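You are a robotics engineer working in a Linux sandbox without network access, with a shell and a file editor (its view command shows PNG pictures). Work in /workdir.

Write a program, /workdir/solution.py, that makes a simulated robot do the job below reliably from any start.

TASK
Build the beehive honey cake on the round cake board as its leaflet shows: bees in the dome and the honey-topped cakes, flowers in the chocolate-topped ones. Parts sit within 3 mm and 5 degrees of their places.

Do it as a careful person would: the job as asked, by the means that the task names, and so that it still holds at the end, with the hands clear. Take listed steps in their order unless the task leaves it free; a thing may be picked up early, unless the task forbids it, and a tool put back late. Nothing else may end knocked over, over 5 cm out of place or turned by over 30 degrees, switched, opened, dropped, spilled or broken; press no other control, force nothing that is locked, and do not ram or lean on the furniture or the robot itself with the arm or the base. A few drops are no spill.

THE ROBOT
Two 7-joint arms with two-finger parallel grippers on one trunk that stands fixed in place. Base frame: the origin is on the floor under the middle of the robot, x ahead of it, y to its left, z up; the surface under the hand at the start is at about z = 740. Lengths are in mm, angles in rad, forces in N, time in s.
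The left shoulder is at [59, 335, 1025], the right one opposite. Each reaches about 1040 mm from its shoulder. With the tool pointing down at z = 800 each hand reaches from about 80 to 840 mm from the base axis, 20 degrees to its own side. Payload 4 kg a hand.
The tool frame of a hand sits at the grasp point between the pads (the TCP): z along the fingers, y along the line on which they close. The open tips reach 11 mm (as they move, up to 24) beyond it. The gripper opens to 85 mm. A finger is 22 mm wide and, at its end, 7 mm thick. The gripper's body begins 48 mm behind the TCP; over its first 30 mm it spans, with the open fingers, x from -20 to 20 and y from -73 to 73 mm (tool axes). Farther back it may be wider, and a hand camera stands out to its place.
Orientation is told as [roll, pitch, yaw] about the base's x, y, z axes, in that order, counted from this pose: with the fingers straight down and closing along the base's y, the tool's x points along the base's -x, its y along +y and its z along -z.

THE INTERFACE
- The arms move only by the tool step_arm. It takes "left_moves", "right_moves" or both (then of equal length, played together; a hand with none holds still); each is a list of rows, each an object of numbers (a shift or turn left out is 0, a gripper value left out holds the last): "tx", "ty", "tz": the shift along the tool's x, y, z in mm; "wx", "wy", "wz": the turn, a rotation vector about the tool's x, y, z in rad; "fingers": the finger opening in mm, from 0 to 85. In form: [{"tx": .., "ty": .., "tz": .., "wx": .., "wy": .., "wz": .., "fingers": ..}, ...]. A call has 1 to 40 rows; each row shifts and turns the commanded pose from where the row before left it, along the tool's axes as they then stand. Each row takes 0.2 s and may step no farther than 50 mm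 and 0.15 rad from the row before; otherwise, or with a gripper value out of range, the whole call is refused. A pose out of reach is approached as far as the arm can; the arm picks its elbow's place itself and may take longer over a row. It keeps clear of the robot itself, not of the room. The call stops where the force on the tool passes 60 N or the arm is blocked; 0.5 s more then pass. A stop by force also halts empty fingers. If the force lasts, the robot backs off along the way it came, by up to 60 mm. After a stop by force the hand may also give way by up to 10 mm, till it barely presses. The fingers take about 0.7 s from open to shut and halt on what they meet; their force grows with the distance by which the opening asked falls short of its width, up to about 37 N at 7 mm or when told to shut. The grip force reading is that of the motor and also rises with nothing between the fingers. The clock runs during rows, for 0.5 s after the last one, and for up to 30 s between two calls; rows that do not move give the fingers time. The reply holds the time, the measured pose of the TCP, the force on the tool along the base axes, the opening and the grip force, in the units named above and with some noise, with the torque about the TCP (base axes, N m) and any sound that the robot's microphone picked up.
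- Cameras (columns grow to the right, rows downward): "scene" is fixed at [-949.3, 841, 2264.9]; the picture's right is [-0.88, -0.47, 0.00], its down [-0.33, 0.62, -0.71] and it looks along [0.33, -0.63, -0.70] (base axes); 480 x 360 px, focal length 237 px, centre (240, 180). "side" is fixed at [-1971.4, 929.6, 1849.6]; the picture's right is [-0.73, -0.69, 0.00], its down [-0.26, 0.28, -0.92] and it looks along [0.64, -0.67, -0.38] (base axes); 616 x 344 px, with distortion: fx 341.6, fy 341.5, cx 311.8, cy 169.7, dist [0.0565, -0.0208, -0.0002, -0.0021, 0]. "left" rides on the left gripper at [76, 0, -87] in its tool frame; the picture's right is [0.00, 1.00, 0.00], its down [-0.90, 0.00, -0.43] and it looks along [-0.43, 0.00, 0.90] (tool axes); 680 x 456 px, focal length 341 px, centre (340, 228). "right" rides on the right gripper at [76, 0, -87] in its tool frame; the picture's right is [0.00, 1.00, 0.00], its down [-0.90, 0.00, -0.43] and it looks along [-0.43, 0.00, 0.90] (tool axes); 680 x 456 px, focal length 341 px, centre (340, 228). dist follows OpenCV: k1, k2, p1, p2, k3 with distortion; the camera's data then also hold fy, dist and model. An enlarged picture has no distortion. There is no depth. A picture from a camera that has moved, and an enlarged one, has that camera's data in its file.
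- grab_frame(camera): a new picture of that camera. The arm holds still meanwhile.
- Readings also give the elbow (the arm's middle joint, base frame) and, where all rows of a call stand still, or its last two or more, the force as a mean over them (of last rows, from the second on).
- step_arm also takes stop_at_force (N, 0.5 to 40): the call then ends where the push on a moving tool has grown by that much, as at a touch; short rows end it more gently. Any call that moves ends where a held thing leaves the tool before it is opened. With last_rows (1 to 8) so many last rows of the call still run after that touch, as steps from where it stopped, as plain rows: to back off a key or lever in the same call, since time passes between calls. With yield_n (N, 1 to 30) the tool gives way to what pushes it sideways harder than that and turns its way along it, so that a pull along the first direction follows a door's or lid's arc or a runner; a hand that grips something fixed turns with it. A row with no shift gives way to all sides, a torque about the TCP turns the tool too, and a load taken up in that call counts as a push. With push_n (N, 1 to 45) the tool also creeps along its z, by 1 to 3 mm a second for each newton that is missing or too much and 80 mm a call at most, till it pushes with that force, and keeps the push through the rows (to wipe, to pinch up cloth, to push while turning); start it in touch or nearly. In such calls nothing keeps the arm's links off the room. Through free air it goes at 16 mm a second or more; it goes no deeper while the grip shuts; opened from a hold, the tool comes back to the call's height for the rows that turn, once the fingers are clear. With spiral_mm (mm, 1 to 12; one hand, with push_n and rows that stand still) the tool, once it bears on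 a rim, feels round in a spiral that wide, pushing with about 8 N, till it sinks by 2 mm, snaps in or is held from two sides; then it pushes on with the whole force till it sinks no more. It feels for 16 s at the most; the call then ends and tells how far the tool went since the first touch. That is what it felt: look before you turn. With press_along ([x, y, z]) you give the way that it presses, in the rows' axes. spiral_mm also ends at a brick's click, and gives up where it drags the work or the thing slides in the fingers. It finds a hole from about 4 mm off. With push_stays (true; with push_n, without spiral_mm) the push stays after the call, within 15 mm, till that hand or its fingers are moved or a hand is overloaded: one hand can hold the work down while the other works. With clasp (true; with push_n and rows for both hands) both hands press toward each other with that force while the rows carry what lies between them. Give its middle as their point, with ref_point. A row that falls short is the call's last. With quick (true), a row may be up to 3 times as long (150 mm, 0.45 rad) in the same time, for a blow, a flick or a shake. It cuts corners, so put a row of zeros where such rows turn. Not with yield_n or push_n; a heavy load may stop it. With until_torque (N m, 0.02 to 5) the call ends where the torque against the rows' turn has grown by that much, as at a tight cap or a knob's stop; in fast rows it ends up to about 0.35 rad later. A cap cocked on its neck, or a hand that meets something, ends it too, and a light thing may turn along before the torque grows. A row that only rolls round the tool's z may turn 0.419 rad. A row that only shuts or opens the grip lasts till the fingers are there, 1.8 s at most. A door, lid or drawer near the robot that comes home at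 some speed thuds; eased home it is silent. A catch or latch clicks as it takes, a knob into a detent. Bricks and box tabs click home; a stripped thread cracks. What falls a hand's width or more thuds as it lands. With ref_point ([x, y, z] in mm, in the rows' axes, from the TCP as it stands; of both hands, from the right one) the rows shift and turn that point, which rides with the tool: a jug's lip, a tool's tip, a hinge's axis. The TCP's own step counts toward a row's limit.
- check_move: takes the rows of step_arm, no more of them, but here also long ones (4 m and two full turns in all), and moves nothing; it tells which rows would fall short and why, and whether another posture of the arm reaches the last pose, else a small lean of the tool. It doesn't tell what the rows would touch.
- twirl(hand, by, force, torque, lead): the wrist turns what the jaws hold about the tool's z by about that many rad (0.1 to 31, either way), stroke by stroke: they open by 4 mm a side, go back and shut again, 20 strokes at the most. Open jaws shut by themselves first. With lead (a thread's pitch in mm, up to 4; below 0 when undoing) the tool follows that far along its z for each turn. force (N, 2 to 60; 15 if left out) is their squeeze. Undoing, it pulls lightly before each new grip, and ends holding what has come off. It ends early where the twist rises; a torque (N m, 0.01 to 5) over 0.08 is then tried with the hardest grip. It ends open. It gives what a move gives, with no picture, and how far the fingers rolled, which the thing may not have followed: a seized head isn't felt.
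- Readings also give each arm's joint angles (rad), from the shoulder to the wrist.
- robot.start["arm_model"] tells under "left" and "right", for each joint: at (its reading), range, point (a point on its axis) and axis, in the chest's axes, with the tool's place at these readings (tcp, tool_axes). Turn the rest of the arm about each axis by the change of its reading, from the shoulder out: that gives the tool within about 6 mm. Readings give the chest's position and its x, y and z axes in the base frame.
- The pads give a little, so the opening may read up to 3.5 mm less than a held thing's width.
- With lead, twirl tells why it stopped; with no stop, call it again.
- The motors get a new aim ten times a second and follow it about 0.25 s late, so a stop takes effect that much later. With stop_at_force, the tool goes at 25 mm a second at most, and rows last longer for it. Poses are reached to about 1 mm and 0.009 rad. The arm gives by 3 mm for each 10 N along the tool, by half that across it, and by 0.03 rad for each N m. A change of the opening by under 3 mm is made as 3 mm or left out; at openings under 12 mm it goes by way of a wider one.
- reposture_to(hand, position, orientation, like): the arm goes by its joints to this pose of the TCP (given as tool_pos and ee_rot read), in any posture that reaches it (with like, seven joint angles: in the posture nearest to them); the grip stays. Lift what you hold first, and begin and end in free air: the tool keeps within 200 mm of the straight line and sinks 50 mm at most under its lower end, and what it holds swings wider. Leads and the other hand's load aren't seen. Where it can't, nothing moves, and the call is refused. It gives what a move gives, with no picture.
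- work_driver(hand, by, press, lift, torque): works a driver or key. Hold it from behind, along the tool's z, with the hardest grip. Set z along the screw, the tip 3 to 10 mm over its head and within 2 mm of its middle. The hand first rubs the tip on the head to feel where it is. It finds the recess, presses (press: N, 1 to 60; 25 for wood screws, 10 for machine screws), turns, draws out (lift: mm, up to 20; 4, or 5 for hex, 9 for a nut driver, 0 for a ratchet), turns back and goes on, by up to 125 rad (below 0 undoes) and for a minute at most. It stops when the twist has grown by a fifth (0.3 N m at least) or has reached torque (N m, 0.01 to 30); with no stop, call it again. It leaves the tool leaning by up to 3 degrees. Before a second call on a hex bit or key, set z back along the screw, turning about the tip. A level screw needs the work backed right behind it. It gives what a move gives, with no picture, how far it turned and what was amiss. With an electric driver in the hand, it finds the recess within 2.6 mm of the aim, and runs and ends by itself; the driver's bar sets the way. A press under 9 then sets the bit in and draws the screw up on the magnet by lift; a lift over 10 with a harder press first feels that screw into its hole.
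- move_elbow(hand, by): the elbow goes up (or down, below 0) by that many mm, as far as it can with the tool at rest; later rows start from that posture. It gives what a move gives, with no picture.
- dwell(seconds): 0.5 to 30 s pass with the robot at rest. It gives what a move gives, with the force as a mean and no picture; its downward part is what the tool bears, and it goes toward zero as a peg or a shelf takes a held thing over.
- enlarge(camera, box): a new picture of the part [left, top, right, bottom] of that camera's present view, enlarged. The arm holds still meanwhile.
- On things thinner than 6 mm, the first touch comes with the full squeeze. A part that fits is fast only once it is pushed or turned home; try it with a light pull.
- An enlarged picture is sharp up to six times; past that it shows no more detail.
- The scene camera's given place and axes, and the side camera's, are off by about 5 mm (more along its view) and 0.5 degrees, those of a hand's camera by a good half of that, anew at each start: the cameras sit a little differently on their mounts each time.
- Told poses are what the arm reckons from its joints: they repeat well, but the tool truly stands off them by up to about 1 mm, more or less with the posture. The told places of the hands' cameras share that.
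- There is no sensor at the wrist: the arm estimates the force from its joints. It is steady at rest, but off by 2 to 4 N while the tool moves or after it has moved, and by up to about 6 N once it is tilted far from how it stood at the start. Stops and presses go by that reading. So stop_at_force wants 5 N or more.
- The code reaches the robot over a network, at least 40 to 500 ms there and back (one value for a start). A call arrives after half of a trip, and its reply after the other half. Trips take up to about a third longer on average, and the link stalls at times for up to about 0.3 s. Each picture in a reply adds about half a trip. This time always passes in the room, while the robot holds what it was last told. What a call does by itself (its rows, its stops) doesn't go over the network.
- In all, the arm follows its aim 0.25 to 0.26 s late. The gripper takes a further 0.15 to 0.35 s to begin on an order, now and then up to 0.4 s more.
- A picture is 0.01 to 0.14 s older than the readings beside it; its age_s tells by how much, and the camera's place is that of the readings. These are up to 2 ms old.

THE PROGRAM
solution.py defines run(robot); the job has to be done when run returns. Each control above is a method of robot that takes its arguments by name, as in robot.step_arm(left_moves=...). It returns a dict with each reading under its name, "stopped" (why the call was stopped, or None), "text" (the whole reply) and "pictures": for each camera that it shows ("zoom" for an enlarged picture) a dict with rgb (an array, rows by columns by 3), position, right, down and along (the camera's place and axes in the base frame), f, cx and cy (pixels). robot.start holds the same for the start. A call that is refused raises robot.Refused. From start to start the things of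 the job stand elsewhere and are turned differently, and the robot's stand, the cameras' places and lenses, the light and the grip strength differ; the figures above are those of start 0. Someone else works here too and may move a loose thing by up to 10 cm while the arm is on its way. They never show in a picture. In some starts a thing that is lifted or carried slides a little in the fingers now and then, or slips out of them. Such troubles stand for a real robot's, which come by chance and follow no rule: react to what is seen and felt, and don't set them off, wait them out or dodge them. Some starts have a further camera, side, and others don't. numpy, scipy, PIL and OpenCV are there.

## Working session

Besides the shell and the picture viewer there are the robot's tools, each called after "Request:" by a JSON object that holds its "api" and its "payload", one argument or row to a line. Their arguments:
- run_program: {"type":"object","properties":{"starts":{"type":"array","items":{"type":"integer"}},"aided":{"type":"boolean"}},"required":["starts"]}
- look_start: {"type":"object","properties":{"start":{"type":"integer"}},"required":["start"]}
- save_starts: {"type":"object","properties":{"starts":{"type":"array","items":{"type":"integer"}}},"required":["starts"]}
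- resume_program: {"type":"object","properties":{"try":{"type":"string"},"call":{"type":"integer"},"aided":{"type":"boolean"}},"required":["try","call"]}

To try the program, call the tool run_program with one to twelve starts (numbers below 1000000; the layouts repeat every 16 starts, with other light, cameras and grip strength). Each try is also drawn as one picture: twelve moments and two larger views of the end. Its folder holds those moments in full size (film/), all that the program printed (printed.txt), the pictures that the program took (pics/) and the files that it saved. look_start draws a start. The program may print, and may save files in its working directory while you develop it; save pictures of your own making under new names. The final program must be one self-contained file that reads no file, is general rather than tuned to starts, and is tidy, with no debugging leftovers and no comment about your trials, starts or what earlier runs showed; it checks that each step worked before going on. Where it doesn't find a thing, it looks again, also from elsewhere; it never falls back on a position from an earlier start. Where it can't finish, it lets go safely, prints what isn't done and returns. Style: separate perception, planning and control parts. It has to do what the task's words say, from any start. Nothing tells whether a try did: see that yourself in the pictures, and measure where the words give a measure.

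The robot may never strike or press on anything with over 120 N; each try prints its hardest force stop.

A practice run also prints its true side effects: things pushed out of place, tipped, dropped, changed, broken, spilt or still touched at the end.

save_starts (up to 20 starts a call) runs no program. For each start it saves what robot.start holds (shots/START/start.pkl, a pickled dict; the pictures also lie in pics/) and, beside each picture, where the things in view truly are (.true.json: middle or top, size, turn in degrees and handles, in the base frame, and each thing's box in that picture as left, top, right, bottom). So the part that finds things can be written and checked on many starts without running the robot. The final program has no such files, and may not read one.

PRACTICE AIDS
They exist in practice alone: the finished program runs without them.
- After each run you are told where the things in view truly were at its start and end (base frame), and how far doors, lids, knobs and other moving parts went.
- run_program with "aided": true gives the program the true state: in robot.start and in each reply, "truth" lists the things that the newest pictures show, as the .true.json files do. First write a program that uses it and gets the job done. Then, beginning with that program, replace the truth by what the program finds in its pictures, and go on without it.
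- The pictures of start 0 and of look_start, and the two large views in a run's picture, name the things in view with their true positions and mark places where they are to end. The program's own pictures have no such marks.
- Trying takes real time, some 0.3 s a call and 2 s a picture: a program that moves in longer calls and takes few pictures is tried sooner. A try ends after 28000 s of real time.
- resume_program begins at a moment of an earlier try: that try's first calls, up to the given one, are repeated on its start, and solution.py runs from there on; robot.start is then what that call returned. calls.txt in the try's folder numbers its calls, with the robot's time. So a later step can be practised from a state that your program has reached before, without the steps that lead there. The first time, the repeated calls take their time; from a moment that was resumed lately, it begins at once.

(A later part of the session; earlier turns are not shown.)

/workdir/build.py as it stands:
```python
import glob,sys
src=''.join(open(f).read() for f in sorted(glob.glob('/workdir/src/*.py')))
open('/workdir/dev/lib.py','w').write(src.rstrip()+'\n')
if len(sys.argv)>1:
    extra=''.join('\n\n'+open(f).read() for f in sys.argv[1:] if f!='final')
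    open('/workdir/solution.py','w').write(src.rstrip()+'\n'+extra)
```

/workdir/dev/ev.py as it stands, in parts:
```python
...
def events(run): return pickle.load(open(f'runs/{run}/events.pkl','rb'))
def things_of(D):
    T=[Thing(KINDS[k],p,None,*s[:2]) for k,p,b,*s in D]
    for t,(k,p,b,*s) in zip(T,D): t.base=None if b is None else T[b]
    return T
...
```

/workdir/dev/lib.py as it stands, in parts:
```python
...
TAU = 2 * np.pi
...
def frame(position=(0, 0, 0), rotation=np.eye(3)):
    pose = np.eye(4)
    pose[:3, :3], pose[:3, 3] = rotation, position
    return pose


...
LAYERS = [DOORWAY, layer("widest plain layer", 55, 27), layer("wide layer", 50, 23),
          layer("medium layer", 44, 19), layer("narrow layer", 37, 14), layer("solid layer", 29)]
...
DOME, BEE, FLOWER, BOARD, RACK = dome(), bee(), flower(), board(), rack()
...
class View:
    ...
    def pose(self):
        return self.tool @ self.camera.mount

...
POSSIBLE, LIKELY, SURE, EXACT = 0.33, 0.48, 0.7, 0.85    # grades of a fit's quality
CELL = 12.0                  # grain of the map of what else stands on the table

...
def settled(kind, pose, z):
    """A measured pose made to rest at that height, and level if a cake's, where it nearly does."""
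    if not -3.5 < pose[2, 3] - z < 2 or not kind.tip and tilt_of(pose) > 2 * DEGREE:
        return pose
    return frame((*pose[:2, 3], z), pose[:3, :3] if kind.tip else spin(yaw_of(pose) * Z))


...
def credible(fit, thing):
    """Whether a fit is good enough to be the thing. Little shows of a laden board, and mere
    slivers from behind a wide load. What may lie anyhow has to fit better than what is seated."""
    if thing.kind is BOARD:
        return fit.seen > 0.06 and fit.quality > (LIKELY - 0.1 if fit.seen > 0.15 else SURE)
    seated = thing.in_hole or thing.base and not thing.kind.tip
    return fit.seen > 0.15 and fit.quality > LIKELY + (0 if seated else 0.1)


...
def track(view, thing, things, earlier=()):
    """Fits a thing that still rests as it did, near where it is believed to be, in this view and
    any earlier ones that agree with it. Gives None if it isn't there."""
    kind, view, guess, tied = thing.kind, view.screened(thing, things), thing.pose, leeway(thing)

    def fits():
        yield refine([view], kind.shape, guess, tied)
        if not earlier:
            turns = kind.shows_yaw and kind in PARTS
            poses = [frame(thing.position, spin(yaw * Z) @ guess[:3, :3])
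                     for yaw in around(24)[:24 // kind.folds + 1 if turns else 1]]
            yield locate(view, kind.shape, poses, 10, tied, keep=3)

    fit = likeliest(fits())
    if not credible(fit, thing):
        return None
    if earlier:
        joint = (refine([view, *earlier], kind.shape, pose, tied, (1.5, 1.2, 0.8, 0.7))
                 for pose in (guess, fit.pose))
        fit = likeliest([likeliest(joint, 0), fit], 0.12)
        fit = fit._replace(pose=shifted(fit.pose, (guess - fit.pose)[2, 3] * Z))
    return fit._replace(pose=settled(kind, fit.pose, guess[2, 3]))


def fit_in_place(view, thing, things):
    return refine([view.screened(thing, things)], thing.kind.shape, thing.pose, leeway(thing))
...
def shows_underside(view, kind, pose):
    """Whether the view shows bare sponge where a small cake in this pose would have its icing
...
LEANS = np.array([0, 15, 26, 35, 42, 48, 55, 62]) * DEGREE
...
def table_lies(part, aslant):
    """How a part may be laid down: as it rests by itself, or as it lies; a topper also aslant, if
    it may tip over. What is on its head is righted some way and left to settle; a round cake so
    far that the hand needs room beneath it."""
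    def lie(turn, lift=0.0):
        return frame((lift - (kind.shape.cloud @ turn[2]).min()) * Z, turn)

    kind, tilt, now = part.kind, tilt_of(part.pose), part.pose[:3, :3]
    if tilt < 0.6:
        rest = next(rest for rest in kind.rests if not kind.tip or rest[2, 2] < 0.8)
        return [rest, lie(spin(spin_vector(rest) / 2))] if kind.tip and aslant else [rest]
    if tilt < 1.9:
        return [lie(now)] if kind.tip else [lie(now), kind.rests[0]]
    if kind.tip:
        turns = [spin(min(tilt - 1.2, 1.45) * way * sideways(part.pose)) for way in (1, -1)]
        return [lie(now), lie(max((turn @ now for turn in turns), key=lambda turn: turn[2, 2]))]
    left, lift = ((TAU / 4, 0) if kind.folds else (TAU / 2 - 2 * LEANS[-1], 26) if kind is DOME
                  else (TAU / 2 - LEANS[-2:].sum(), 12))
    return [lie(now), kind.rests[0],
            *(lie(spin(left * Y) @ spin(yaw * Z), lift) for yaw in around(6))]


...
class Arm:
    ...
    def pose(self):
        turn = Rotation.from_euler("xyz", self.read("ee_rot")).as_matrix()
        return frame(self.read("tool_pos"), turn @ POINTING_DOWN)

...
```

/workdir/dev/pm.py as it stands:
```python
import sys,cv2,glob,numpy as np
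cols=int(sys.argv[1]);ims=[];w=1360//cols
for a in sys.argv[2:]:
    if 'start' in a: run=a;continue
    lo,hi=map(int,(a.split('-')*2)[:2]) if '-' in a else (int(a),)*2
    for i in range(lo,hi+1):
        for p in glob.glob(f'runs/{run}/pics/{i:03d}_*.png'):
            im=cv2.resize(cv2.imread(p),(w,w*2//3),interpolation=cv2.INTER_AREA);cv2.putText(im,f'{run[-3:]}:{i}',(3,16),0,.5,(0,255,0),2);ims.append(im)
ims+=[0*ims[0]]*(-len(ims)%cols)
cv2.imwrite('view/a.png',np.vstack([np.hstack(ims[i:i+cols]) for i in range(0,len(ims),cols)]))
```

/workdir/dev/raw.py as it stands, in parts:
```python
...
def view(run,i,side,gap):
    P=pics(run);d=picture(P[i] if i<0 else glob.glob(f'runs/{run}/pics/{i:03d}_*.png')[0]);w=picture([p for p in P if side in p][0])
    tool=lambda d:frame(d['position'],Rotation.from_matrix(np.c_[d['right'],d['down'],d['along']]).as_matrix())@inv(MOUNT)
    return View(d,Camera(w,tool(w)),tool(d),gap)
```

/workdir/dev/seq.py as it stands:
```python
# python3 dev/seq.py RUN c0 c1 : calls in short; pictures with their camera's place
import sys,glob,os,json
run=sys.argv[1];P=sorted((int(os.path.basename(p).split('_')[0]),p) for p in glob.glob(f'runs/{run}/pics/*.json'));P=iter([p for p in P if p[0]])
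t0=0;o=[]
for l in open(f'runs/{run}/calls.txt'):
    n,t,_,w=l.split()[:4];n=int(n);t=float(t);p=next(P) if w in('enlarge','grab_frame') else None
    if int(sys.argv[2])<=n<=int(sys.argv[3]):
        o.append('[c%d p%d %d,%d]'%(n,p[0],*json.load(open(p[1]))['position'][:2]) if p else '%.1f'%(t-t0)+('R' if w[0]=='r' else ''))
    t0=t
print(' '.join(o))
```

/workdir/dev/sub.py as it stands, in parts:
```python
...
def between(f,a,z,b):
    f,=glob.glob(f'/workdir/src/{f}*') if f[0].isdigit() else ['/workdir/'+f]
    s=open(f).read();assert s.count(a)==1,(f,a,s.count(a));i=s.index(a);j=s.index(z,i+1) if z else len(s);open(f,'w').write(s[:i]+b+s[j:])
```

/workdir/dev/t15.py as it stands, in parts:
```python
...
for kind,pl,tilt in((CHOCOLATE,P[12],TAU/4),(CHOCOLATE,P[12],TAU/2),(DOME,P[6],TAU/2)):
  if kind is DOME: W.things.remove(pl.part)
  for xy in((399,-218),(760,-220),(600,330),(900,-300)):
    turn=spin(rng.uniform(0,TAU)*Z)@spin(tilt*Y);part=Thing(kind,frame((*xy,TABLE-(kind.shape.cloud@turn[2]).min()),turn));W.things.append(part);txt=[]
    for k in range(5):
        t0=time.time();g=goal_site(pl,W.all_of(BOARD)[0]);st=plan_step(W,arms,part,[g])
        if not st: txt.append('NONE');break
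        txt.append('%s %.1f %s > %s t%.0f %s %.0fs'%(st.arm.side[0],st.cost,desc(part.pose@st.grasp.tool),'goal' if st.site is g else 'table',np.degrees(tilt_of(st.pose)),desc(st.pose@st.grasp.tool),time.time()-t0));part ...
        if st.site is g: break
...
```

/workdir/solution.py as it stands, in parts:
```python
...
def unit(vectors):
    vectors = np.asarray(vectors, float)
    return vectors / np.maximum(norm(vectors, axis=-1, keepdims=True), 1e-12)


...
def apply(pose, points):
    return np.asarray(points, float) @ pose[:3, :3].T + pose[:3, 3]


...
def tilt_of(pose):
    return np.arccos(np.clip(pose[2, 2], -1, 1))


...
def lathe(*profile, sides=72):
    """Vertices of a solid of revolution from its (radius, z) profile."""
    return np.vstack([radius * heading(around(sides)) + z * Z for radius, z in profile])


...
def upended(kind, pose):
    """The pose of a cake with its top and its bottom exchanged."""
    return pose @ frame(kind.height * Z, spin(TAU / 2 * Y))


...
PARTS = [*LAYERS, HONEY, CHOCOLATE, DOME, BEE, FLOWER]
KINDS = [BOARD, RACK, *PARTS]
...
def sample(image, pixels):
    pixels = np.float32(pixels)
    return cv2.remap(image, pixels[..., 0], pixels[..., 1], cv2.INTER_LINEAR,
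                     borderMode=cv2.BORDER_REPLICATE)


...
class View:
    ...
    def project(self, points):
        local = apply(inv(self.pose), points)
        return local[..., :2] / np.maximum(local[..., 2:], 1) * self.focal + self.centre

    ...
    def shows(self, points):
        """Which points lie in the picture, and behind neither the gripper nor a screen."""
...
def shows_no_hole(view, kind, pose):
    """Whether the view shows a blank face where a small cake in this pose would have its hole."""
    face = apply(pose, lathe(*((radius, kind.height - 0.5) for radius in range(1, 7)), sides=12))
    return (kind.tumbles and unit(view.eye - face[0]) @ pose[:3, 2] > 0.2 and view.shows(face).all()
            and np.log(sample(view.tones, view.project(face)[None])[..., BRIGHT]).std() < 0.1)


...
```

```bash
cd /workdir && export OMP_NUM_THREADS=1; cat > dev/e_flip2.py <<'E'
from dev.sub import *
sub('25_','''CELL = 12.0 ''','''SLIVER = 0.15                # share of an outline that is too little to tell a thing's turn by
CELL = 12.0 ''')
sub('27_','(LIKELY - 0.1 if fit.seen > 0.15 else SURE)','(LIKELY - 0.1 if fit.seen > SLIVER else SURE)')
sub('27_','return fit.seen > 0.15 and fit.quality','return fit.seen > SLIVER and fit.quality')
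sub('27_','''    return fit._replace(pose=settled(kind, fit.pose, guess[2, 3]))


def fit_in_place''','''    pose = fit.pose if fit.seen > SLIVER else frame(fit.pose[:3, 3], guess[:3, :3])
    return fit._replace(pose=settled(kind, pose, guess[2, 3]))


def fit_in_place''')
sub('34_','''    left, lift = ((TAU / 4, 0) if kind.folds else (TAU / 2 - 2 * LEANS[-1], 26) if kind is DOME
                  else (TAU / 2 - LEANS[-2:].sum(), 12))
''','''    if kind is DOME:
        left, lift = TAU / 2 - 2 * LEANS[-1], 26
    elif kind in LAYERS:
        left, lift = TAU / 2 - LEANS[-1] - LEANS[-2], 12
    else:
        left, lift = TAU / 4, 0
''')
E
PYTHONPATH=. python3 dev/e_flip2.py; python3 build.py; awk 'length>100{print FILENAME": "FNR}' src/*.py; timeout 550 python3 -m dev.t3 062_start213 067_start611 067_start608 076_start629; grep -n "seen" src/*.py | grep -v "^src/20_\|^src/10_" | cut -c1-140
```

```text
062_start213 track 71 [639.73 157.77 766.  ] yaw -88.8 tilt 0.0 q 0.83 seen 0.09 | old None
076_start629 track 25 [ 374.06 -271.57  756.09] yaw 13.8 tilt 179.7 q 0.86 seen 0.99 | old [ 373.15 -271.62  755.94] yaw 19.6 tilt 179.7 q 1.00 seen 0.93
076_start629 track 26 [ 374.18 -272.05  756.01] yaw 7.3 tilt 179.6 q 0.89 seen 0.99 | old [ 373.05 -271.97  756.08] yaw 19.1 tilt 179.7 q 1.00 seen 0.95
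076_start629 held 27 [4.67 0.04 6.91] yaw 180.0 tilt 15.7 q 0.90 seen 0.87 | old [4.48 0.09 7.29] yaw 180.0 tilt 15.4 q 0.70 seen 0.96
076_start629 held 28 [4.79 0.08 6.66] yaw 180.0 tilt 16.0 q 0.93 seen 0.87 | old [4.81 0.12 6.78] yaw -179.9 tilt 17.0 q 0.89 seen 0.96
076_start629 track 29 [378.8  -61.24 755.84] yaw 32.9 tilt 179.7 q 0.89 seen 0.99 | old [378.08 -61.36 756.23] yaw 40.6 tilt 179.7 q 1.00 seen 0.93
076_start629 track 30 [378.32 -61.4  756.82] yaw 37.9 tilt 179.7 q 1.00 seen 0.98 | old None
076_start629 track 31 [378.28 -61.49 756.77] yaw 35.2 tilt 179.7 q 1.00 seen 0.98 | old None
076_start629 track 34 [378.24 -61.61 756.58] yaw 27.0 tilt 179.7 q 1.00 seen 0.98 | old None
076_start629 track 35 [378.22 -61.78 756.65] yaw 21.9 tilt 179.7 q 1.00 seen 0.98 | old None
076_start629 held 36 [ 3.06  0.02 11.54] yaw 0.3 tilt 66.5 q 0.94 seen 0.84 | old None
076_start629 held 37 [ 3.22 -0.11 11.24] yaw 0.1 tilt 66.2 q 0.69 seen 0.84 | old None
076_start629 held 38 [ 2.99 -0.06 11.39] yaw 0.5 tilt 66.1 q 0.66 seen 0.84 | old None
316 compared
src/25_detect.py:36:    """One tone of the view laid out on a level grid: its origin, the tone and what is seen."""
src/25_detect.py:41:    laid, seen = (cv2.warpPerspective(image, to_picture, (size, size),
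src/25_detect.py:44:    return origin, laid / TONE_STEPS[tone], cv2.erode(seen, np.ones((5, 5), np.uint8))
src/25_detect.py:50:    origin, tone, seen = overhead(view, cue.tone, floor + cue.centre[2], grain)
src/25_detect.py:52:    slopes *= (seen / (np.hypot(slopes[..., 0], slopes[..., 1]) + 0.2))[..., None]
src/25_detect.py:97:    if fit.quality < LIKELY - 0.1 or fit.seen < 0.5:
src/27_track.py:12:        return fit.seen > 0.06 and fit.quality > (LIKELY - 0.1 if fit.seen > SLIVER else SURE)
src/27_track.py:14:    return fit.seen > SLIVER and fit.quality > LIKELY + (0 if seated else 0.1)
src/27_track.py:50:    pose = fit.pose if fit.seen > SLIVER else frame(fit.pose[:3, 3], guess[:3, :3])
src/27_track.py:61:    fit = fit_in_place(view, thing, things).seen > 0.17 and track(view, thing, things)
src/27_track.py:101:    return fit._replace(quality=fit.quality * min(1, 2 * fit.seen))
src/27_track.py:187:    """The fit, in the tool frame, of a part last held at that pose; None if it isn't seen.
src/44_hands.py:102:        not felt has to be plainly seen."""
src/44_hands.py:157:        the hole. It then has to be seen there, within the limits."""
src/50_job.py:27:        seen against one background after another, until they fit well."""
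src/50_job.py:122:        A doorway that no view shows is taken to be in the part that was not seen."""
src/50_job.py:123:        unseen, bearing = np.ones(360), yaw_of(ring.pose) - TAU / 4
src/50_job.py:135:            unseen[np.isfinite(darkness)] = 0
src/50_job.py:140:                best = np.argmax(sum(np.roll(unseen, by) * (90 - abs(by)) for by in range(-45, 46)))
src/50_job.py:180:        """Moves a part toward the goal sites, transfer by transfer, until it is seen to be done."""
src/50_job.py:249:        Tells whether one is seen to sit there."""
```

```bash
cd /workdir && export OMP_NUM_THREADS=1; cat > dev/e_flip3.py <<'E'
from dev.sub import *
between('27_','def shows_underside(','def any_lie','''def shows_underside(view, kind, pose):
    """Whether the view shows bare sponge where a cake in this pose would have its icing or
    its hole."""
    radii = np.arange(1, 7) + (kind.radius - 12 if kind in LAYERS else 0)
    face = apply(pose, lathe(*((radius, kind.height - 0.5) for radius in radii), sides=12))
    in_view = unit(view.eye - face[0]) @ pose[:3, 2] > 0.2 and view.shows(face).all()
    if kind.tip or kind not in PARTS or not in_view:
        return False
    red, green, blue = np.log(sample(view.rgb, view.project(face)[None])[0]).T
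    return np.median(red - blue) > 0.75 if kind in LAYERS else green.std() < 0.1


''')
E
PYTHONPATH=. python3 dev/e_flip3.py; python3 build.py final; cat > dev/t4.py <<'E'
from dev.ev import *
import importlib.util
sp=importlib.util.spec_from_file_location('old','bak/solution_o.py');old=importlib.util.module_from_spec(sp);sys.modules['old']=old;sp.loader.exec_module(old)
from collections import Counter
C=Counter();M=[]
for f in sorted(glob.glob('runs/0[67]*/events.pkl')):
    run=f.split('/')[1]
    if not os.path.exists(f'runs/{run}/p000.pkl') or run[:3]=='074': continue
    R=Run(run);E=events(run);held={e['pic'] for e in E if e['ev']=='held'}
    for e in E:
        if e['ev']=='track' and e['i'] is not None and e['fit'] and e['pic'] not in held:
            k=e['things'][e['i']][0]
            if not 2<=k<11 or k>=8 and C['small']>150: continue
            v=R[e['pic']];p=e['fit'][0];a=shows_underside(v,KINDS[k],p)
            if k>=8:
                C['small']+=1
                if a!=old.shows_no_hole(v,old.KINDS[k],p): print('differs',run,e['pic'])
            else:
                C['layer']+=1;T=things_of(e['things'])
                if a: print(run,e['pic'],KINDS[k].name,'underside; tilt %.0f'%np.degrees(tilt_of(p)),'laden',any(t.base is T[e['i']] for t in T))
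print(C)
E
timeout 570 python3 -m dev.t4; awk 'length>100{print FILENAME": "FNR}' solution.py; python3 -m pyflakes solution.py 2>&1 | head
```

```text
062_start213 209 solid layer underside; tilt 0 laden True
062_start234 193 solid layer underside; tilt 0 laden True
062_start404 189 solid layer underside; tilt 0 laden True
063_start403 209 solid layer underside; tilt 0 laden True
063_start407 191 solid layer underside; tilt 0 laden True
063_start408 209 solid layer underside; tilt 0 laden True
063_start409 206 solid layer underside; tilt 0 laden True
063_start501 202 solid layer underside; tilt 0 laden True
066_start501 365 solid layer underside; tilt 0 laden True
067_start608 217 solid layer underside; tilt 0 laden True
067_start609 219 solid layer underside; tilt 0 laden True
067_start611 214 solid layer underside; tilt 0 laden True
067_start612 207 solid layer underside; tilt 0 laden True
067_start613 204 solid layer underside; tilt 0 laden True
069_start608 137 solid layer underside; tilt 0 laden True
071_start613 116 solid layer underside; tilt 0 laden True
Counter({'layer': 540, 'small': 151})
python3.13: No module named pyflakes
```

```bash
cd /workdir && export OMP_NUM_THREADS=1; cat > dev/e_flip4.py <<'E'
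from dev.sub import *
sub('27_','(kind.radius - 12 if kind in LAYERS else 0)','(kind.radius - 9 if kind in LAYERS else 0)')
sub('27_','np.median(red - blue) > 0.75 if','np.mean(red - blue > 0.7) > 0.8 if')
E
PYTHONPATH=. python3 dev/e_flip4.py; python3 build.py final; timeout 570 python3 -m dev.t4; cat > dev/t5.py <<'E'
from dev.ev import *
for run in ('075_start629','076_start629'):
    R=Run(run)
    for e in events(run):
        if e['ev']=='track' and e['fit'] and tilt_of(e['fit'][0])>3:
            v=R[e['pic']];k=LAYERS[4 if run[2]=='5' else 5];print(e['pic'],bool(shows_underside(v,k,upended(k,e['fit'][0]))),end='; ')
E
python3 -m dev.t5; cp solution.py bak/solution_p.py; rm -rf bak/src_p; cp -r src bak/src_p
```

```text
Counter({'layer': 540, 'small': 151})
13 True; 15 True; 16 True; 19 True; 20 True; 21 True; 23 True; 24 True; 25 True; 26 True; 29 True; 30 True; 31 True; 32 True; 33 True; 34 True; 35 True; 
```

Request:
{"api": "run_program", "payload": {
  "starts": [645,632,633,634,635,636]
}}

```text
start 645: the program ran to its end; ended at 1146 s after 681 calls; force stops 0; side effects: none; picture: runs/077_start645/film.png
truly, at the start (base frame, mm): round cake board middle [641.0, 157.0, 753.0], turned -89.0 degrees; doorway cake layer middle [590.0, 532.0, 748.0], turned 87.0 degrees; widest plain cake layer middle [716.0, 366.0, 748.0], turned -78.0 degrees; wide cake layer middle [754.0, 507.0, 748.0], turned -93.0 degrees; medium cake layer middle [558.0, 382.0, 748.0], turned -66.0 degrees; narrow cake layer middle [964.0, -121.0, 748.0], turned -156.0 degrees; solid cake layer middle [847.0, -293.0, 748.0], turned 8.0 degrees; glazed cake dome middle [684.0, -202.0, 751.0], turned -120.0 degrees; honey-topped comb cake middle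 [464.0, 118.0, 756.0], turned 98.0 degrees; chocolate-topped comb cake middle [678.0, -59.0, 756.0], turned 140.0 degrees; honey-topped comb cake middle [767.0, -69.0, 756.0], turned 166.0 degrees; chocolate-topped comb cake middle [611.0, -176.0, 756.0], turned -84.0 degrees; honey-topped comb cake middle [437.0, -145.0, 756.0], turned -145.0 degrees; chocolate-topped comb cake middle [429.0, -348.0, 756.0], turned 43.0 degrees; sugar bee middle [681.0, -265.0, 747.0], turned -53.0 degrees; sugar flower middle [599.0, -260.0, 756.0], turned -4.0 degrees
truly, at the end (base frame, mm): round cake board middle [641.0, 157.0, 753.0], turned -89.0 degrees; doorway cake layer middle [641.0, 157.0, 768.0], turned -89.0 degrees; widest plain cake layer middle [641.0, 157.0, 784.0], turned -122.0 degrees; wide cake layer middle [641.0, 157.0, 800.0], turned -106.0 degrees; medium cake layer middle [640.0, 156.0, 816.0], turned -80.0 degrees; narrow cake layer middle [641.0, 157.0, 832.0], turned -110.0 degrees; solid cake layer middle [642.0, 157.0, 848.0], turned 38.0 degrees; glazed cake dome middle [641.0, 156.0, 867.0], turned -164.0 degrees; honey-topped comb cake middle [642.0, 66.0, 776.0], turned 31.0 degrees; chocolate-topped comb cake middle [638.0, 248.0, 776.0], turned 91.0 degrees; honey-topped comb cake middle [719.0, 204.0, 776.0], turned -29.0 degrees; chocolate-topped comb cake middle [563.0, 110.0, 776.0], turned 31.0 degrees; honey-topped comb cake middle [561.0, 201.0, 776.0], turned -148.0 degrees; chocolate-topped comb cake middle [720.0, 112.0, 776.0], turned 92.0 degrees; sugar bee middle [642.0, 66.0, 791.0], turned -88.0 degrees; sugar flower middle [564.0, 110.0, 790.0], turned -17.0 degrees
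widest plain layer: the widest plain layer isn't where it was
solid layer: the solid layer isn't where it was
sugar bee: stopped in row 4 (right hand): the held thing left the tool

start 632: the program ran to its end; ended at 1308 s after 676 calls; force stops 0; side effects: none; picture: runs/077_start632/film.png
truly, at the start (base frame, mm): round cake board middle [676.0, 217.0, 753.0], turned -91.0 degrees; doorway cake layer middle [487.0, 579.0, 748.0], turned -73.0 degrees; widest plain cake layer middle [746.0, 424.0, 748.0], turned 3.0 degrees; wide cake layer middle [718.0, 560.0, 748.0], turned -87.0 degrees; medium cake layer middle [447.0, 359.0, 748.0], turned -141.0 degrees; narrow cake layer middle [789.0, 8.0, 748.0], turned -90.0 degrees; solid cake layer middle [734.0, -102.0, 748.0], turned 98.0 degrees; glazed cake dome middle [871.0, -191.0, 751.0], turned 53.0 degrees; honey-topped comb cake middle [694.0, 23.0, 756.0], turned 106.0 degrees; chocolate-topped comb cake middle [365.0, -153.0, 756.0], turned 31.0 degrees; honey-topped comb cake middle [614.0, -261.0, 756.0], turned -169.0 degrees; chocolate-topped comb cake middle [619.0, -151.0, 756.0], turned -138.0 degrees; honey-topped comb cake middle [920.0, -94.0, 756.0], turned -124.0 degrees; chocolate-topped comb cake middle [760.0, -183.0, 756.0], turned 57.0 degrees; sugar bee middle [369.0, 72.0, 747.0], turned -29.0 degrees; sugar flower middle [433.0, 261.0, 756.0], turned -4.0 degrees
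truly, at the end (base frame, mm): round cake board middle [676.0, 217.0, 753.0], turned -91.0 degrees; doorway cake layer middle [675.0, 216.0, 768.0], turned -90.0 degrees; widest plain cake layer middle [676.0, 217.0, 784.0], turned -13.0 degrees; wide cake layer middle [676.0, 217.0, 800.0], turned -133.0 degrees; medium cake layer middle [675.0, 216.0, 816.0], turned -157.0 degrees; narrow cake layer middle [676.0, 216.0, 832.0], turned -151.0 degrees; solid cake layer middle [677.0, 217.0, 848.0], turned 67.0 degrees; glazed cake dome middle [676.0, 217.0, 867.0], turned 68.0 degrees; honey-topped comb cake middle [755.0, 260.0, 776.0], turned 149.0 degrees; chocolate-topped comb cake middle [678.0, 307.0, 776.0], turned 149.0 degrees; honey-topped comb cake middle [598.0, 264.0, 776.0], turned 149.0 degrees; chocolate-topped comb cake middle [596.0, 172.0, 776.0], turned -31.0 degrees; honey-topped comb cake middle [674.0, 126.0, 776.0], turned -91.0 degrees; chocolate-topped comb cake middle [753.0, 170.0, 776.0], turned 29.0 degrees; sugar bee middle [674.0, 126.0, 791.0], turned -91.0 degrees; sugar flower middle [678.0, 307.0, 790.0], turned 53.0 degrees
chocolate-topped cake: the chocolate-topped cake isn't where it was
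sugar flower: the sugar flower isn't where it was
sugar flower: the sugar flower isn't where it was

start 633: the program ran to its end; ended at 1905 s after 1006 calls; force stops 0; side effects: none; picture: runs/077_start633/film.png
truly, at the start (base frame, mm): round cake board middle [655.0, 150.0, 753.0], turned -90.0 degrees; doorway cake layer middle [404.0, 487.0, 748.0], turned -83.0 degrees; widest plain cake layer middle [613.0, 392.0, 748.0], turned -89.0 degrees; wide cake layer middle [854.0, 495.0, 748.0], turned -77.0 degrees; medium cake layer middle [430.0, 343.0, 748.0], turned -113.0 degrees; narrow cake layer middle [792.0, -358.0, 748.0], turned 23.0 degrees; solid cake layer middle [806.0, -147.0, 748.0], turned -69.0 degrees; glazed cake dome middle [777.0, -241.0, 751.0], turned -171.0 degrees; honey-topped comb cake middle [621.0, -49.0, 756.0], turned -114.0 degrees; chocolate-topped comb cake middle [700.0, -88.0, 756.0], turned -103.0 degrees; honey-topped comb cake middle [696.0, -168.0, 756.0], turned 10.0 degrees; chocolate-topped comb cake middle [466.0, 31.0, 756.0], turned 29.0 degrees; honey-topped comb cake middle [463.0, -120.0, 756.0], turned -153.0 degrees; chocolate-topped comb cake middle [918.0, -141.0, 756.0], turned 12.0 degrees; sugar bee middle [638.0, -237.0, 747.0], turned -119.0 degrees; sugar flower middle [780.0, -21.0, 756.0], turned -20.0 degrees
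truly, at the end (base frame, mm): round cake board middle [655.0, 150.0, 753.0], turned -90.0 degrees; doorway cake layer middle [655.0, 150.0, 768.0], turned -90.0 degrees; widest plain cake layer middle [655.0, 150.0, 784.0], turned -103.0 degrees; wide cake layer middle [655.0, 151.0, 800.0], turned -62.0 degrees; medium cake layer middle [655.0, 150.0, 816.0], turned -128.0 degrees; narrow cake layer middle [655.0, 150.0, 832.0], turned 98.0 degrees; solid cake layer middle [655.0, 151.0, 848.0], turned -9.0 degrees; glazed cake dome middle [655.0, 151.0, 867.0], turned -81.0 degrees; honey-topped comb cake middle [733.0, 195.0, 776.0], turned -89.0 degrees; chocolate-topped comb cake middle [655.0, 241.0, 776.0], turned -150.0 degrees; honey-topped comb cake middle [655.0, 59.0, 776.0], turned 30.0 degrees; chocolate-topped comb cake middle [733.0, 105.0, 776.0], turned 90.0 degrees; honey-topped comb cake middle [575.0, 197.0, 776.0], turned -150.0 degrees; chocolate-topped comb cake middle [576.0, 105.0, 776.0], turned -30.0 degrees; sugar bee middle [655.0, 151.0, 877.0], turned -89.0 degrees; sugar flower middle [733.0, 105.0, 790.0], turned 54.0 degrees
solid layer: stopped in row 6 (right hand): the held thing left the tool
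honey-topped cake: it lies otherwise than it seemed
chocolate-topped cake: stopped in row 7 (left hand): the held thing left the tool
sugar flower: the sugar flower isn't where it was
sugar flower: the sugar flower isn't where it was
sugar flower: the sugar flower isn't where it was
sugar flower: the sugar flower isn't where it was
sugar flower: the sugar flower isn't where it was
sugar flower: the sugar flower isn't where it was
sugar flower: the sugar flower isn't where it was
sugar flower: the sugar flower isn't where it was
sugar flower: the sugar flower isn't where it was
sugar flower: the sugar flower isn't where it was

start 634: the program ran to its end; ended at 534 s after 340 calls; force stops 0; side effects: none; picture: runs/077_start634/film.png
truly, at the start (base frame, mm): round cake board middle [588.0, 104.0, 753.0], turned -90.0 degrees; doorway cake layer middle [426.0, 375.0, 748.0], turned -119.0 degrees; widest plain cake layer middle [695.0, 305.0, 748.0], turned -90.0 degrees; wide cake layer middle [828.0, 437.0, 748.0], turned -73.0 degrees; medium cake layer middle [566.0, 349.0, 748.0], turned 1.0 degrees; narrow cake layer middle [698.0, -207.0, 748.0], turned -157.0 degrees; solid cake layer middle [792.0, -373.0, 748.0], turned -177.0 degrees; glazed cake dome middle [590.0, -202.0, 751.0], turned 125.0 degrees; honey-topped comb cake middle [642.0, -416.0, 756.0], turned 20.0 degrees; chocolate-topped comb cake middle [321.0, -124.0, 756.0], turned 71.0 degrees; honey-topped comb cake middle [409.0, -287.0, 756.0], turned 114.0 degrees; chocolate-topped comb cake middle [536.0, -441.0, 756.0], turned -154.0 degrees; honey-topped comb cake middle [393.0, 4.0, 756.0], turned -84.0 degrees; chocolate-topped comb cake middle [810.0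, -232.0, 756.0], turned 66.0 degrees; sugar bee middle [690.0, -114.0, 747.0], turned -116.0 degrees; sugar flower middle [541.0, -129.0, 756.0], turned 93.0 degrees
truly, at the end (base frame, mm): round cake board middle [588.0, 104.0, 753.0], turned -90.0 degrees; doorway cake layer middle [587.0, 104.0, 768.0], turned -90.0 degrees; widest plain cake layer middle [587.0, 104.0, 784.0], turned -119.0 degrees; wide cake layer middle [588.0, 104.0, 800.0], turned -57.0 degrees; medium cake layer middle [587.0, 105.0, 816.0], turned -28.0 degrees; narrow cake layer middle [588.0, 104.0, 832.0], turned -157.0 degrees; solid cake layer middle [588.0, 104.0, 848.0], turned -131.0 degrees; honey-topped comb cake middle [666.0, 150.0, 776.0], turned 30.0 degrees; chocolate-topped comb cake middle [587.0, 195.0, 776.0], turned -150.0 degrees; honey-topped comb cake middle [509.0, 149.0, 776.0], turned -30.0 degrees; chocolate-topped comb cake middle [666.0, 60.0, 776.0], turned 150.0 degrees; honey-topped comb cake middle [587.0, 14.0, 776.0], turned -90.0 degrees; chocolate-topped comb cake middle [807.0, -150.0, 756.0], turned 61.0 degrees; sugar bee middle [412.0, -351.0, 747.0], turned -114.0 degrees; sugar flower middle [594.0, -309.0, 756.0], turned -54.0 degrees; sugar bee middle [395.0, -151.0, 747.0], turned -160.0 degrees
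chocolate-topped cake: the chocolate-topped cake isn't where it was
chocolate-topped cake: stopped in row 7 (left hand): the held thing left the tool
Not in place: 1 x chocolate-topped cake, 4 x sugar bee, 3 x sugar flower

start 635: the program ran to its end; ended at 1058 s after 621 calls; force stops 0; side effects: none; picture: runs/077_start635/film.png
truly, at the start (base frame, mm): round cake board middle [663.0, 98.0, 753.0], turned -89.0 degrees; doorway cake layer middle [580.0, 522.0, 748.0], turned -27.0 degrees; widest plain cake layer middle [711.0, 315.0, 748.0], turned 72.0 degrees; wide cake layer middle [735.0, 450.0, 748.0], turned -90.0 degrees; medium cake layer middle [372.0, 260.0, 748.0], turned -7.0 degrees; narrow cake layer middle [790.0, -105.0, 748.0], turned -90.0 degrees; solid cake layer middle [774.0, -214.0, 748.0], turned -173.0 degrees; glazed cake dome middle [810.0, -338.0, 751.0], turned 141.0 degrees; honey-topped comb cake middle [355.0, -172.0, 756.0], turned -97.0 degrees; chocolate-topped comb cake middle [709.0, -108.0, 756.0], turned -84.0 degrees; honey-topped comb cake middle [339.0, 4.0, 756.0], turned 166.0 degrees; chocolate-topped comb cake middle [456.0, -71.0, 756.0], turned 47.0 degrees; honey-topped comb cake middle [600.0, -424.0, 756.0], turned 177.0 degrees; chocolate-topped comb cake middle [673.0, -270.0, 756.0], turned -158.0 degrees; sugar bee middle [474.0, 53.0, 747.0], turned 144.0 degrees; sugar flower middle [604.0, -210.0, 756.0], turned -159.0 degrees
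truly, at the end (base frame, mm): round cake board middle [663.0, 98.0, 753.0], turned -89.0 degrees; doorway cake layer middle [663.0, 98.0, 768.0], turned -90.0 degrees; widest plain cake layer middle [663.0, 98.0, 784.0], turned 57.0 degrees; wide cake layer middle [663.0, 98.0, 800.0], turned -119.0 degrees; medium cake layer middle [663.0, 98.0, 816.0], turned -82.0 degrees; narrow cake layer middle [663.0, 99.0, 832.0], turned 15.0 degrees; solid cake layer middle [664.0, 98.0, 848.0], turned -111.0 degrees; glazed cake dome middle [663.0, 99.0, 867.0], turned 168.0 degrees; honey-topped comb cake middle [584.0, 144.0, 776.0], turned -89.0 degrees; chocolate-topped comb cake middle [662.0, 189.0, 776.0], turned -89.0 degrees; honey-topped comb cake middle [665.0, 8.0, 776.0], turned 151.0 degrees; chocolate-topped comb cake middle [585.0, 52.0, 776.0], turned 151.0 degrees; honey-topped comb cake middle [741.0, 146.0, 776.0], turned -149.0 degrees; chocolate-topped comb cake middle [742.0, 54.0, 776.0], turned -150.0 degrees; sugar bee middle [663.0, 99.0, 877.0], turned -88.0 degrees; star die middle [355.0, -528.0, 763.0], turned -90.0 degrees
dome: the dome isn't where it was
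chocolate-topped cake: stopped in row 6 (left hand): the held thing left the tool

start 636: the program ran to its end; ended at 1482 s after 753 calls; force stops 0; side effects: none; picture: runs/077_start636/film.png
truly, at the start (base frame, mm): round cake board middle [605.0, 100.0, 753.0], turned -90.0 degrees; doorway cake layer middle [456.0, 509.0, 748.0], turned -91.0 degrees; widest plain cake layer middle [695.0, 302.0, 748.0], turned -90.0 degrees; wide cake layer middle [861.0, 430.0, 748.0], turned -70.0 degrees; medium cake layer middle [440.0, 294.0, 748.0], turned -1.0 degrees; narrow cake layer middle [712.0, -94.0, 748.0], turned -53.0 degrees; solid cake layer middle [753.0, -219.0, 748.0], turned -75.0 degrees; glazed cake dome middle [735.0, -388.0, 751.0], turned 96.0 degrees; honey-topped comb cake middle [564.0, -123.0, 756.0], turned -78.0 degrees; chocolate-topped comb cake middle [625.0, -210.0, 756.0], turned 27.0 degrees; honey-topped comb cake middle [637.0, -411.0, 756.0], turned -121.0 degrees; chocolate-topped comb cake middle [856.0, -207.0, 756.0], turned 148.0 degrees; honey-topped comb cake middle [553.0, -416.0, 756.0], turned -128.0 degrees; chocolate-topped comb cake middle [418.0, 10.0, 756.0], turned 150.0 degrees; sugar bee middle [556.0, -248.0, 747.0], turned 74.0 degrees; sugar flower middle [370.0, -202.0, 756.0], turned -6.0 degrees
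truly, at the end (base frame, mm): round cake board middle [605.0, 100.0, 753.0], turned -90.0 degrees; doorway cake layer middle [605.0, 100.0, 768.0], turned -90.0 degrees; widest plain cake layer middle [605.0, 100.0, 784.0], turned -120.0 degrees; wide cake layer middle [606.0, 100.0, 800.0], turned -145.0 degrees; medium cake layer middle [605.0, 100.0, 816.0], turned -34.0 degrees; narrow cake layer middle [605.0, 100.0, 832.0], turned -62.0 degrees; solid cake layer middle [605.0, 100.0, 848.0], turned -90.0 degrees; glazed cake dome middle [605.0, 100.0, 867.0], turned 125.0 degrees; honey-topped comb cake middle [527.0, 146.0, 776.0], turned 90.0 degrees; chocolate-topped comb cake middle [527.0, 55.0, 776.0], turned 30.0 degrees; honey-topped comb cake middle [683.0, 145.0, 776.0], turned -30.0 degrees; chocolate-topped comb cake middle [683.0, 54.0, 776.0], turned 150.0 degrees; honey-topped comb cake middle [604.0, 10.0, 776.0], turned -150.0 degrees; chocolate-topped comb cake middle [605.0, 191.0, 776.0], turned -90.0 degrees; sugar bee middle [605.0, 10.0, 791.0], turned -89.0 degrees; sugar flower middle [528.0, 54.0, 790.0], turned -18.0 degrees
doorway layer: the doorway layer isn't where it was
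narrow layer: the narrow layer isn't where it was
narrow layer: the medium layer isn't where it was
chocolate-topped cake: stopped in row 7 (left hand): the held thing left the tool
sugar flower: it has turned in the fingers
```

```bash
cd /workdir && export OMP_NUM_THREADS=1; diff solution.py bak/solution_p.py && echo same; python3 dev/seq.py 077_start634 285 345; python3 -m dev.sum 077; ls runs/077_start634/pics | tail -12
```

```text
same
[c285 p323 413,149] 6.8 [c287 p325 851,-201] 2.9 [c289 p327 747,-195] 3.5 [c291 p329 811,-299] 5.0 [c293 p332 812,-229] 4.0 [c295 p334 745,-112] 3.0 [c297 p336 808,-216] 4.5 3.4 [c300 p339 563,-398] 1.4 [c302 p341 564,-398] 3.1 1.5 0.8 0.8 1.9 4.0 [c309 p349 717,60] 1.9 [c311 p351 719,59] 1.3 1.2 1.2 2.0 1.1 2.0 [c318 p358 718,60] 5.3 1.7R 5.2 [c322 p363 335,-198] 1.4 [c324 p365 337,-197] 3.0 1.3 0.8 0.7 2.2 [c330 p371 337,-197] 6.5 [c332 p373 625,262] 1.9 [c334 p375 624,263] 1.4 1.7 1.2 2.0 [c339 p380 625,263] 3.8
363_zoom.json
363_zoom.png
365_zoom.json
365_zoom.png
371_zoom.json
371_zoom.png
373_zoom.json
373_zoom.png
375_zoom.json
375_zoom.png
380_zoom.json
380_zoom.png
```

View /workdir/view/a.png

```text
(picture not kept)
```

View /workdir/runs/077_start634/film.png

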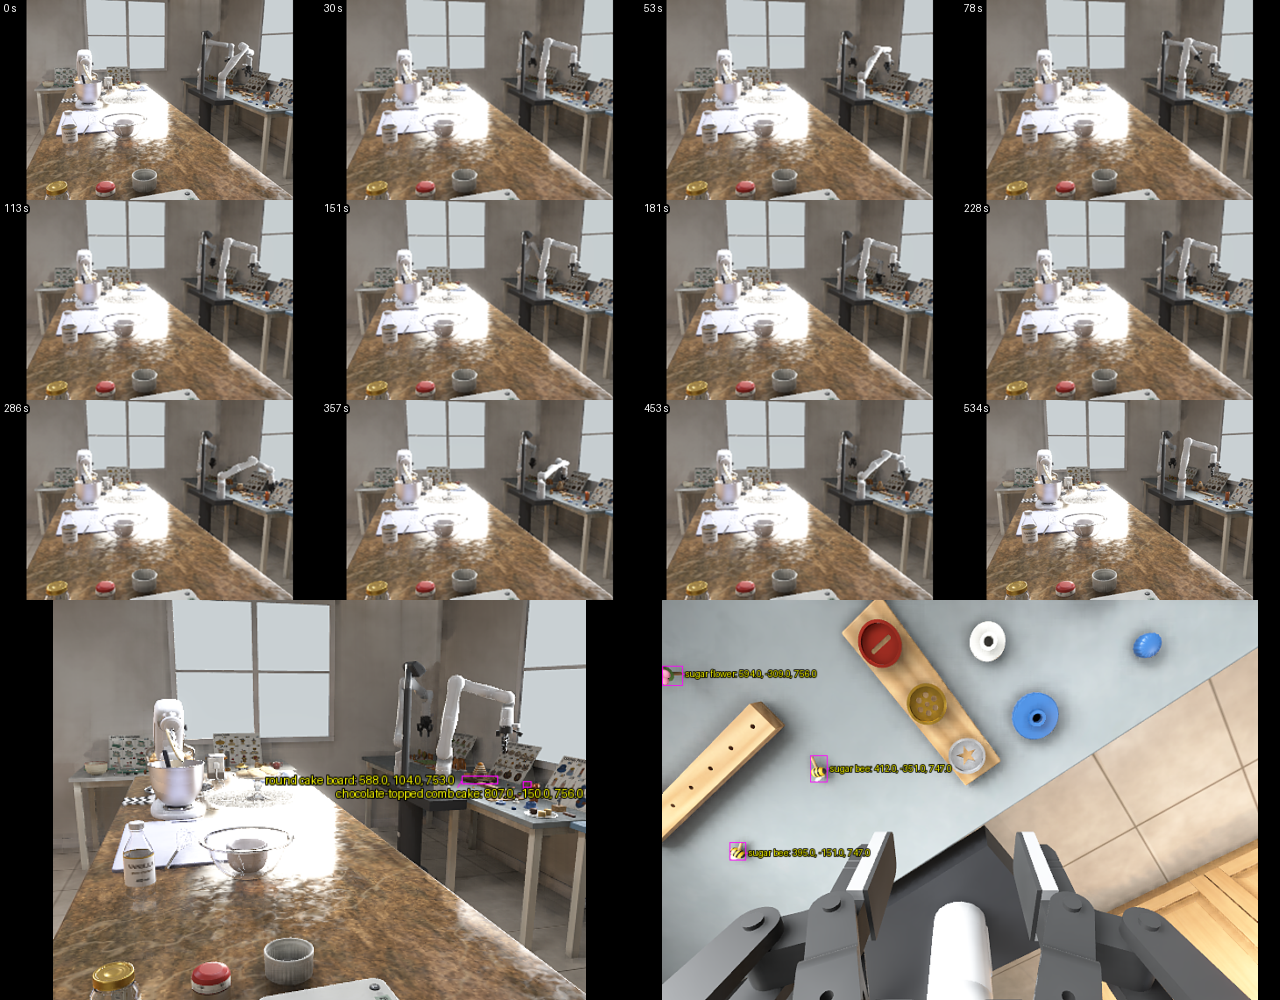

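```bash
cd /workdir && export OMP_NUM_THREADS=1; python3 dev/pm.py 3 077_start634 325-336; ls -d runs/*/ | while read d; do n=${d##*start}; n=${n%/}; if [ $((n%16)) = 10 ] && ls $d/ck*.pkl >/dev/null 2>&1; then echo $d $(ls $d | grep -c ck); fi; done
```

```text
runs/017_start10/ 65
runs/029_start42/ 28
runs/037_start234/ 34
runs/062_start234/ 27
runs/063_start410/ 29
```

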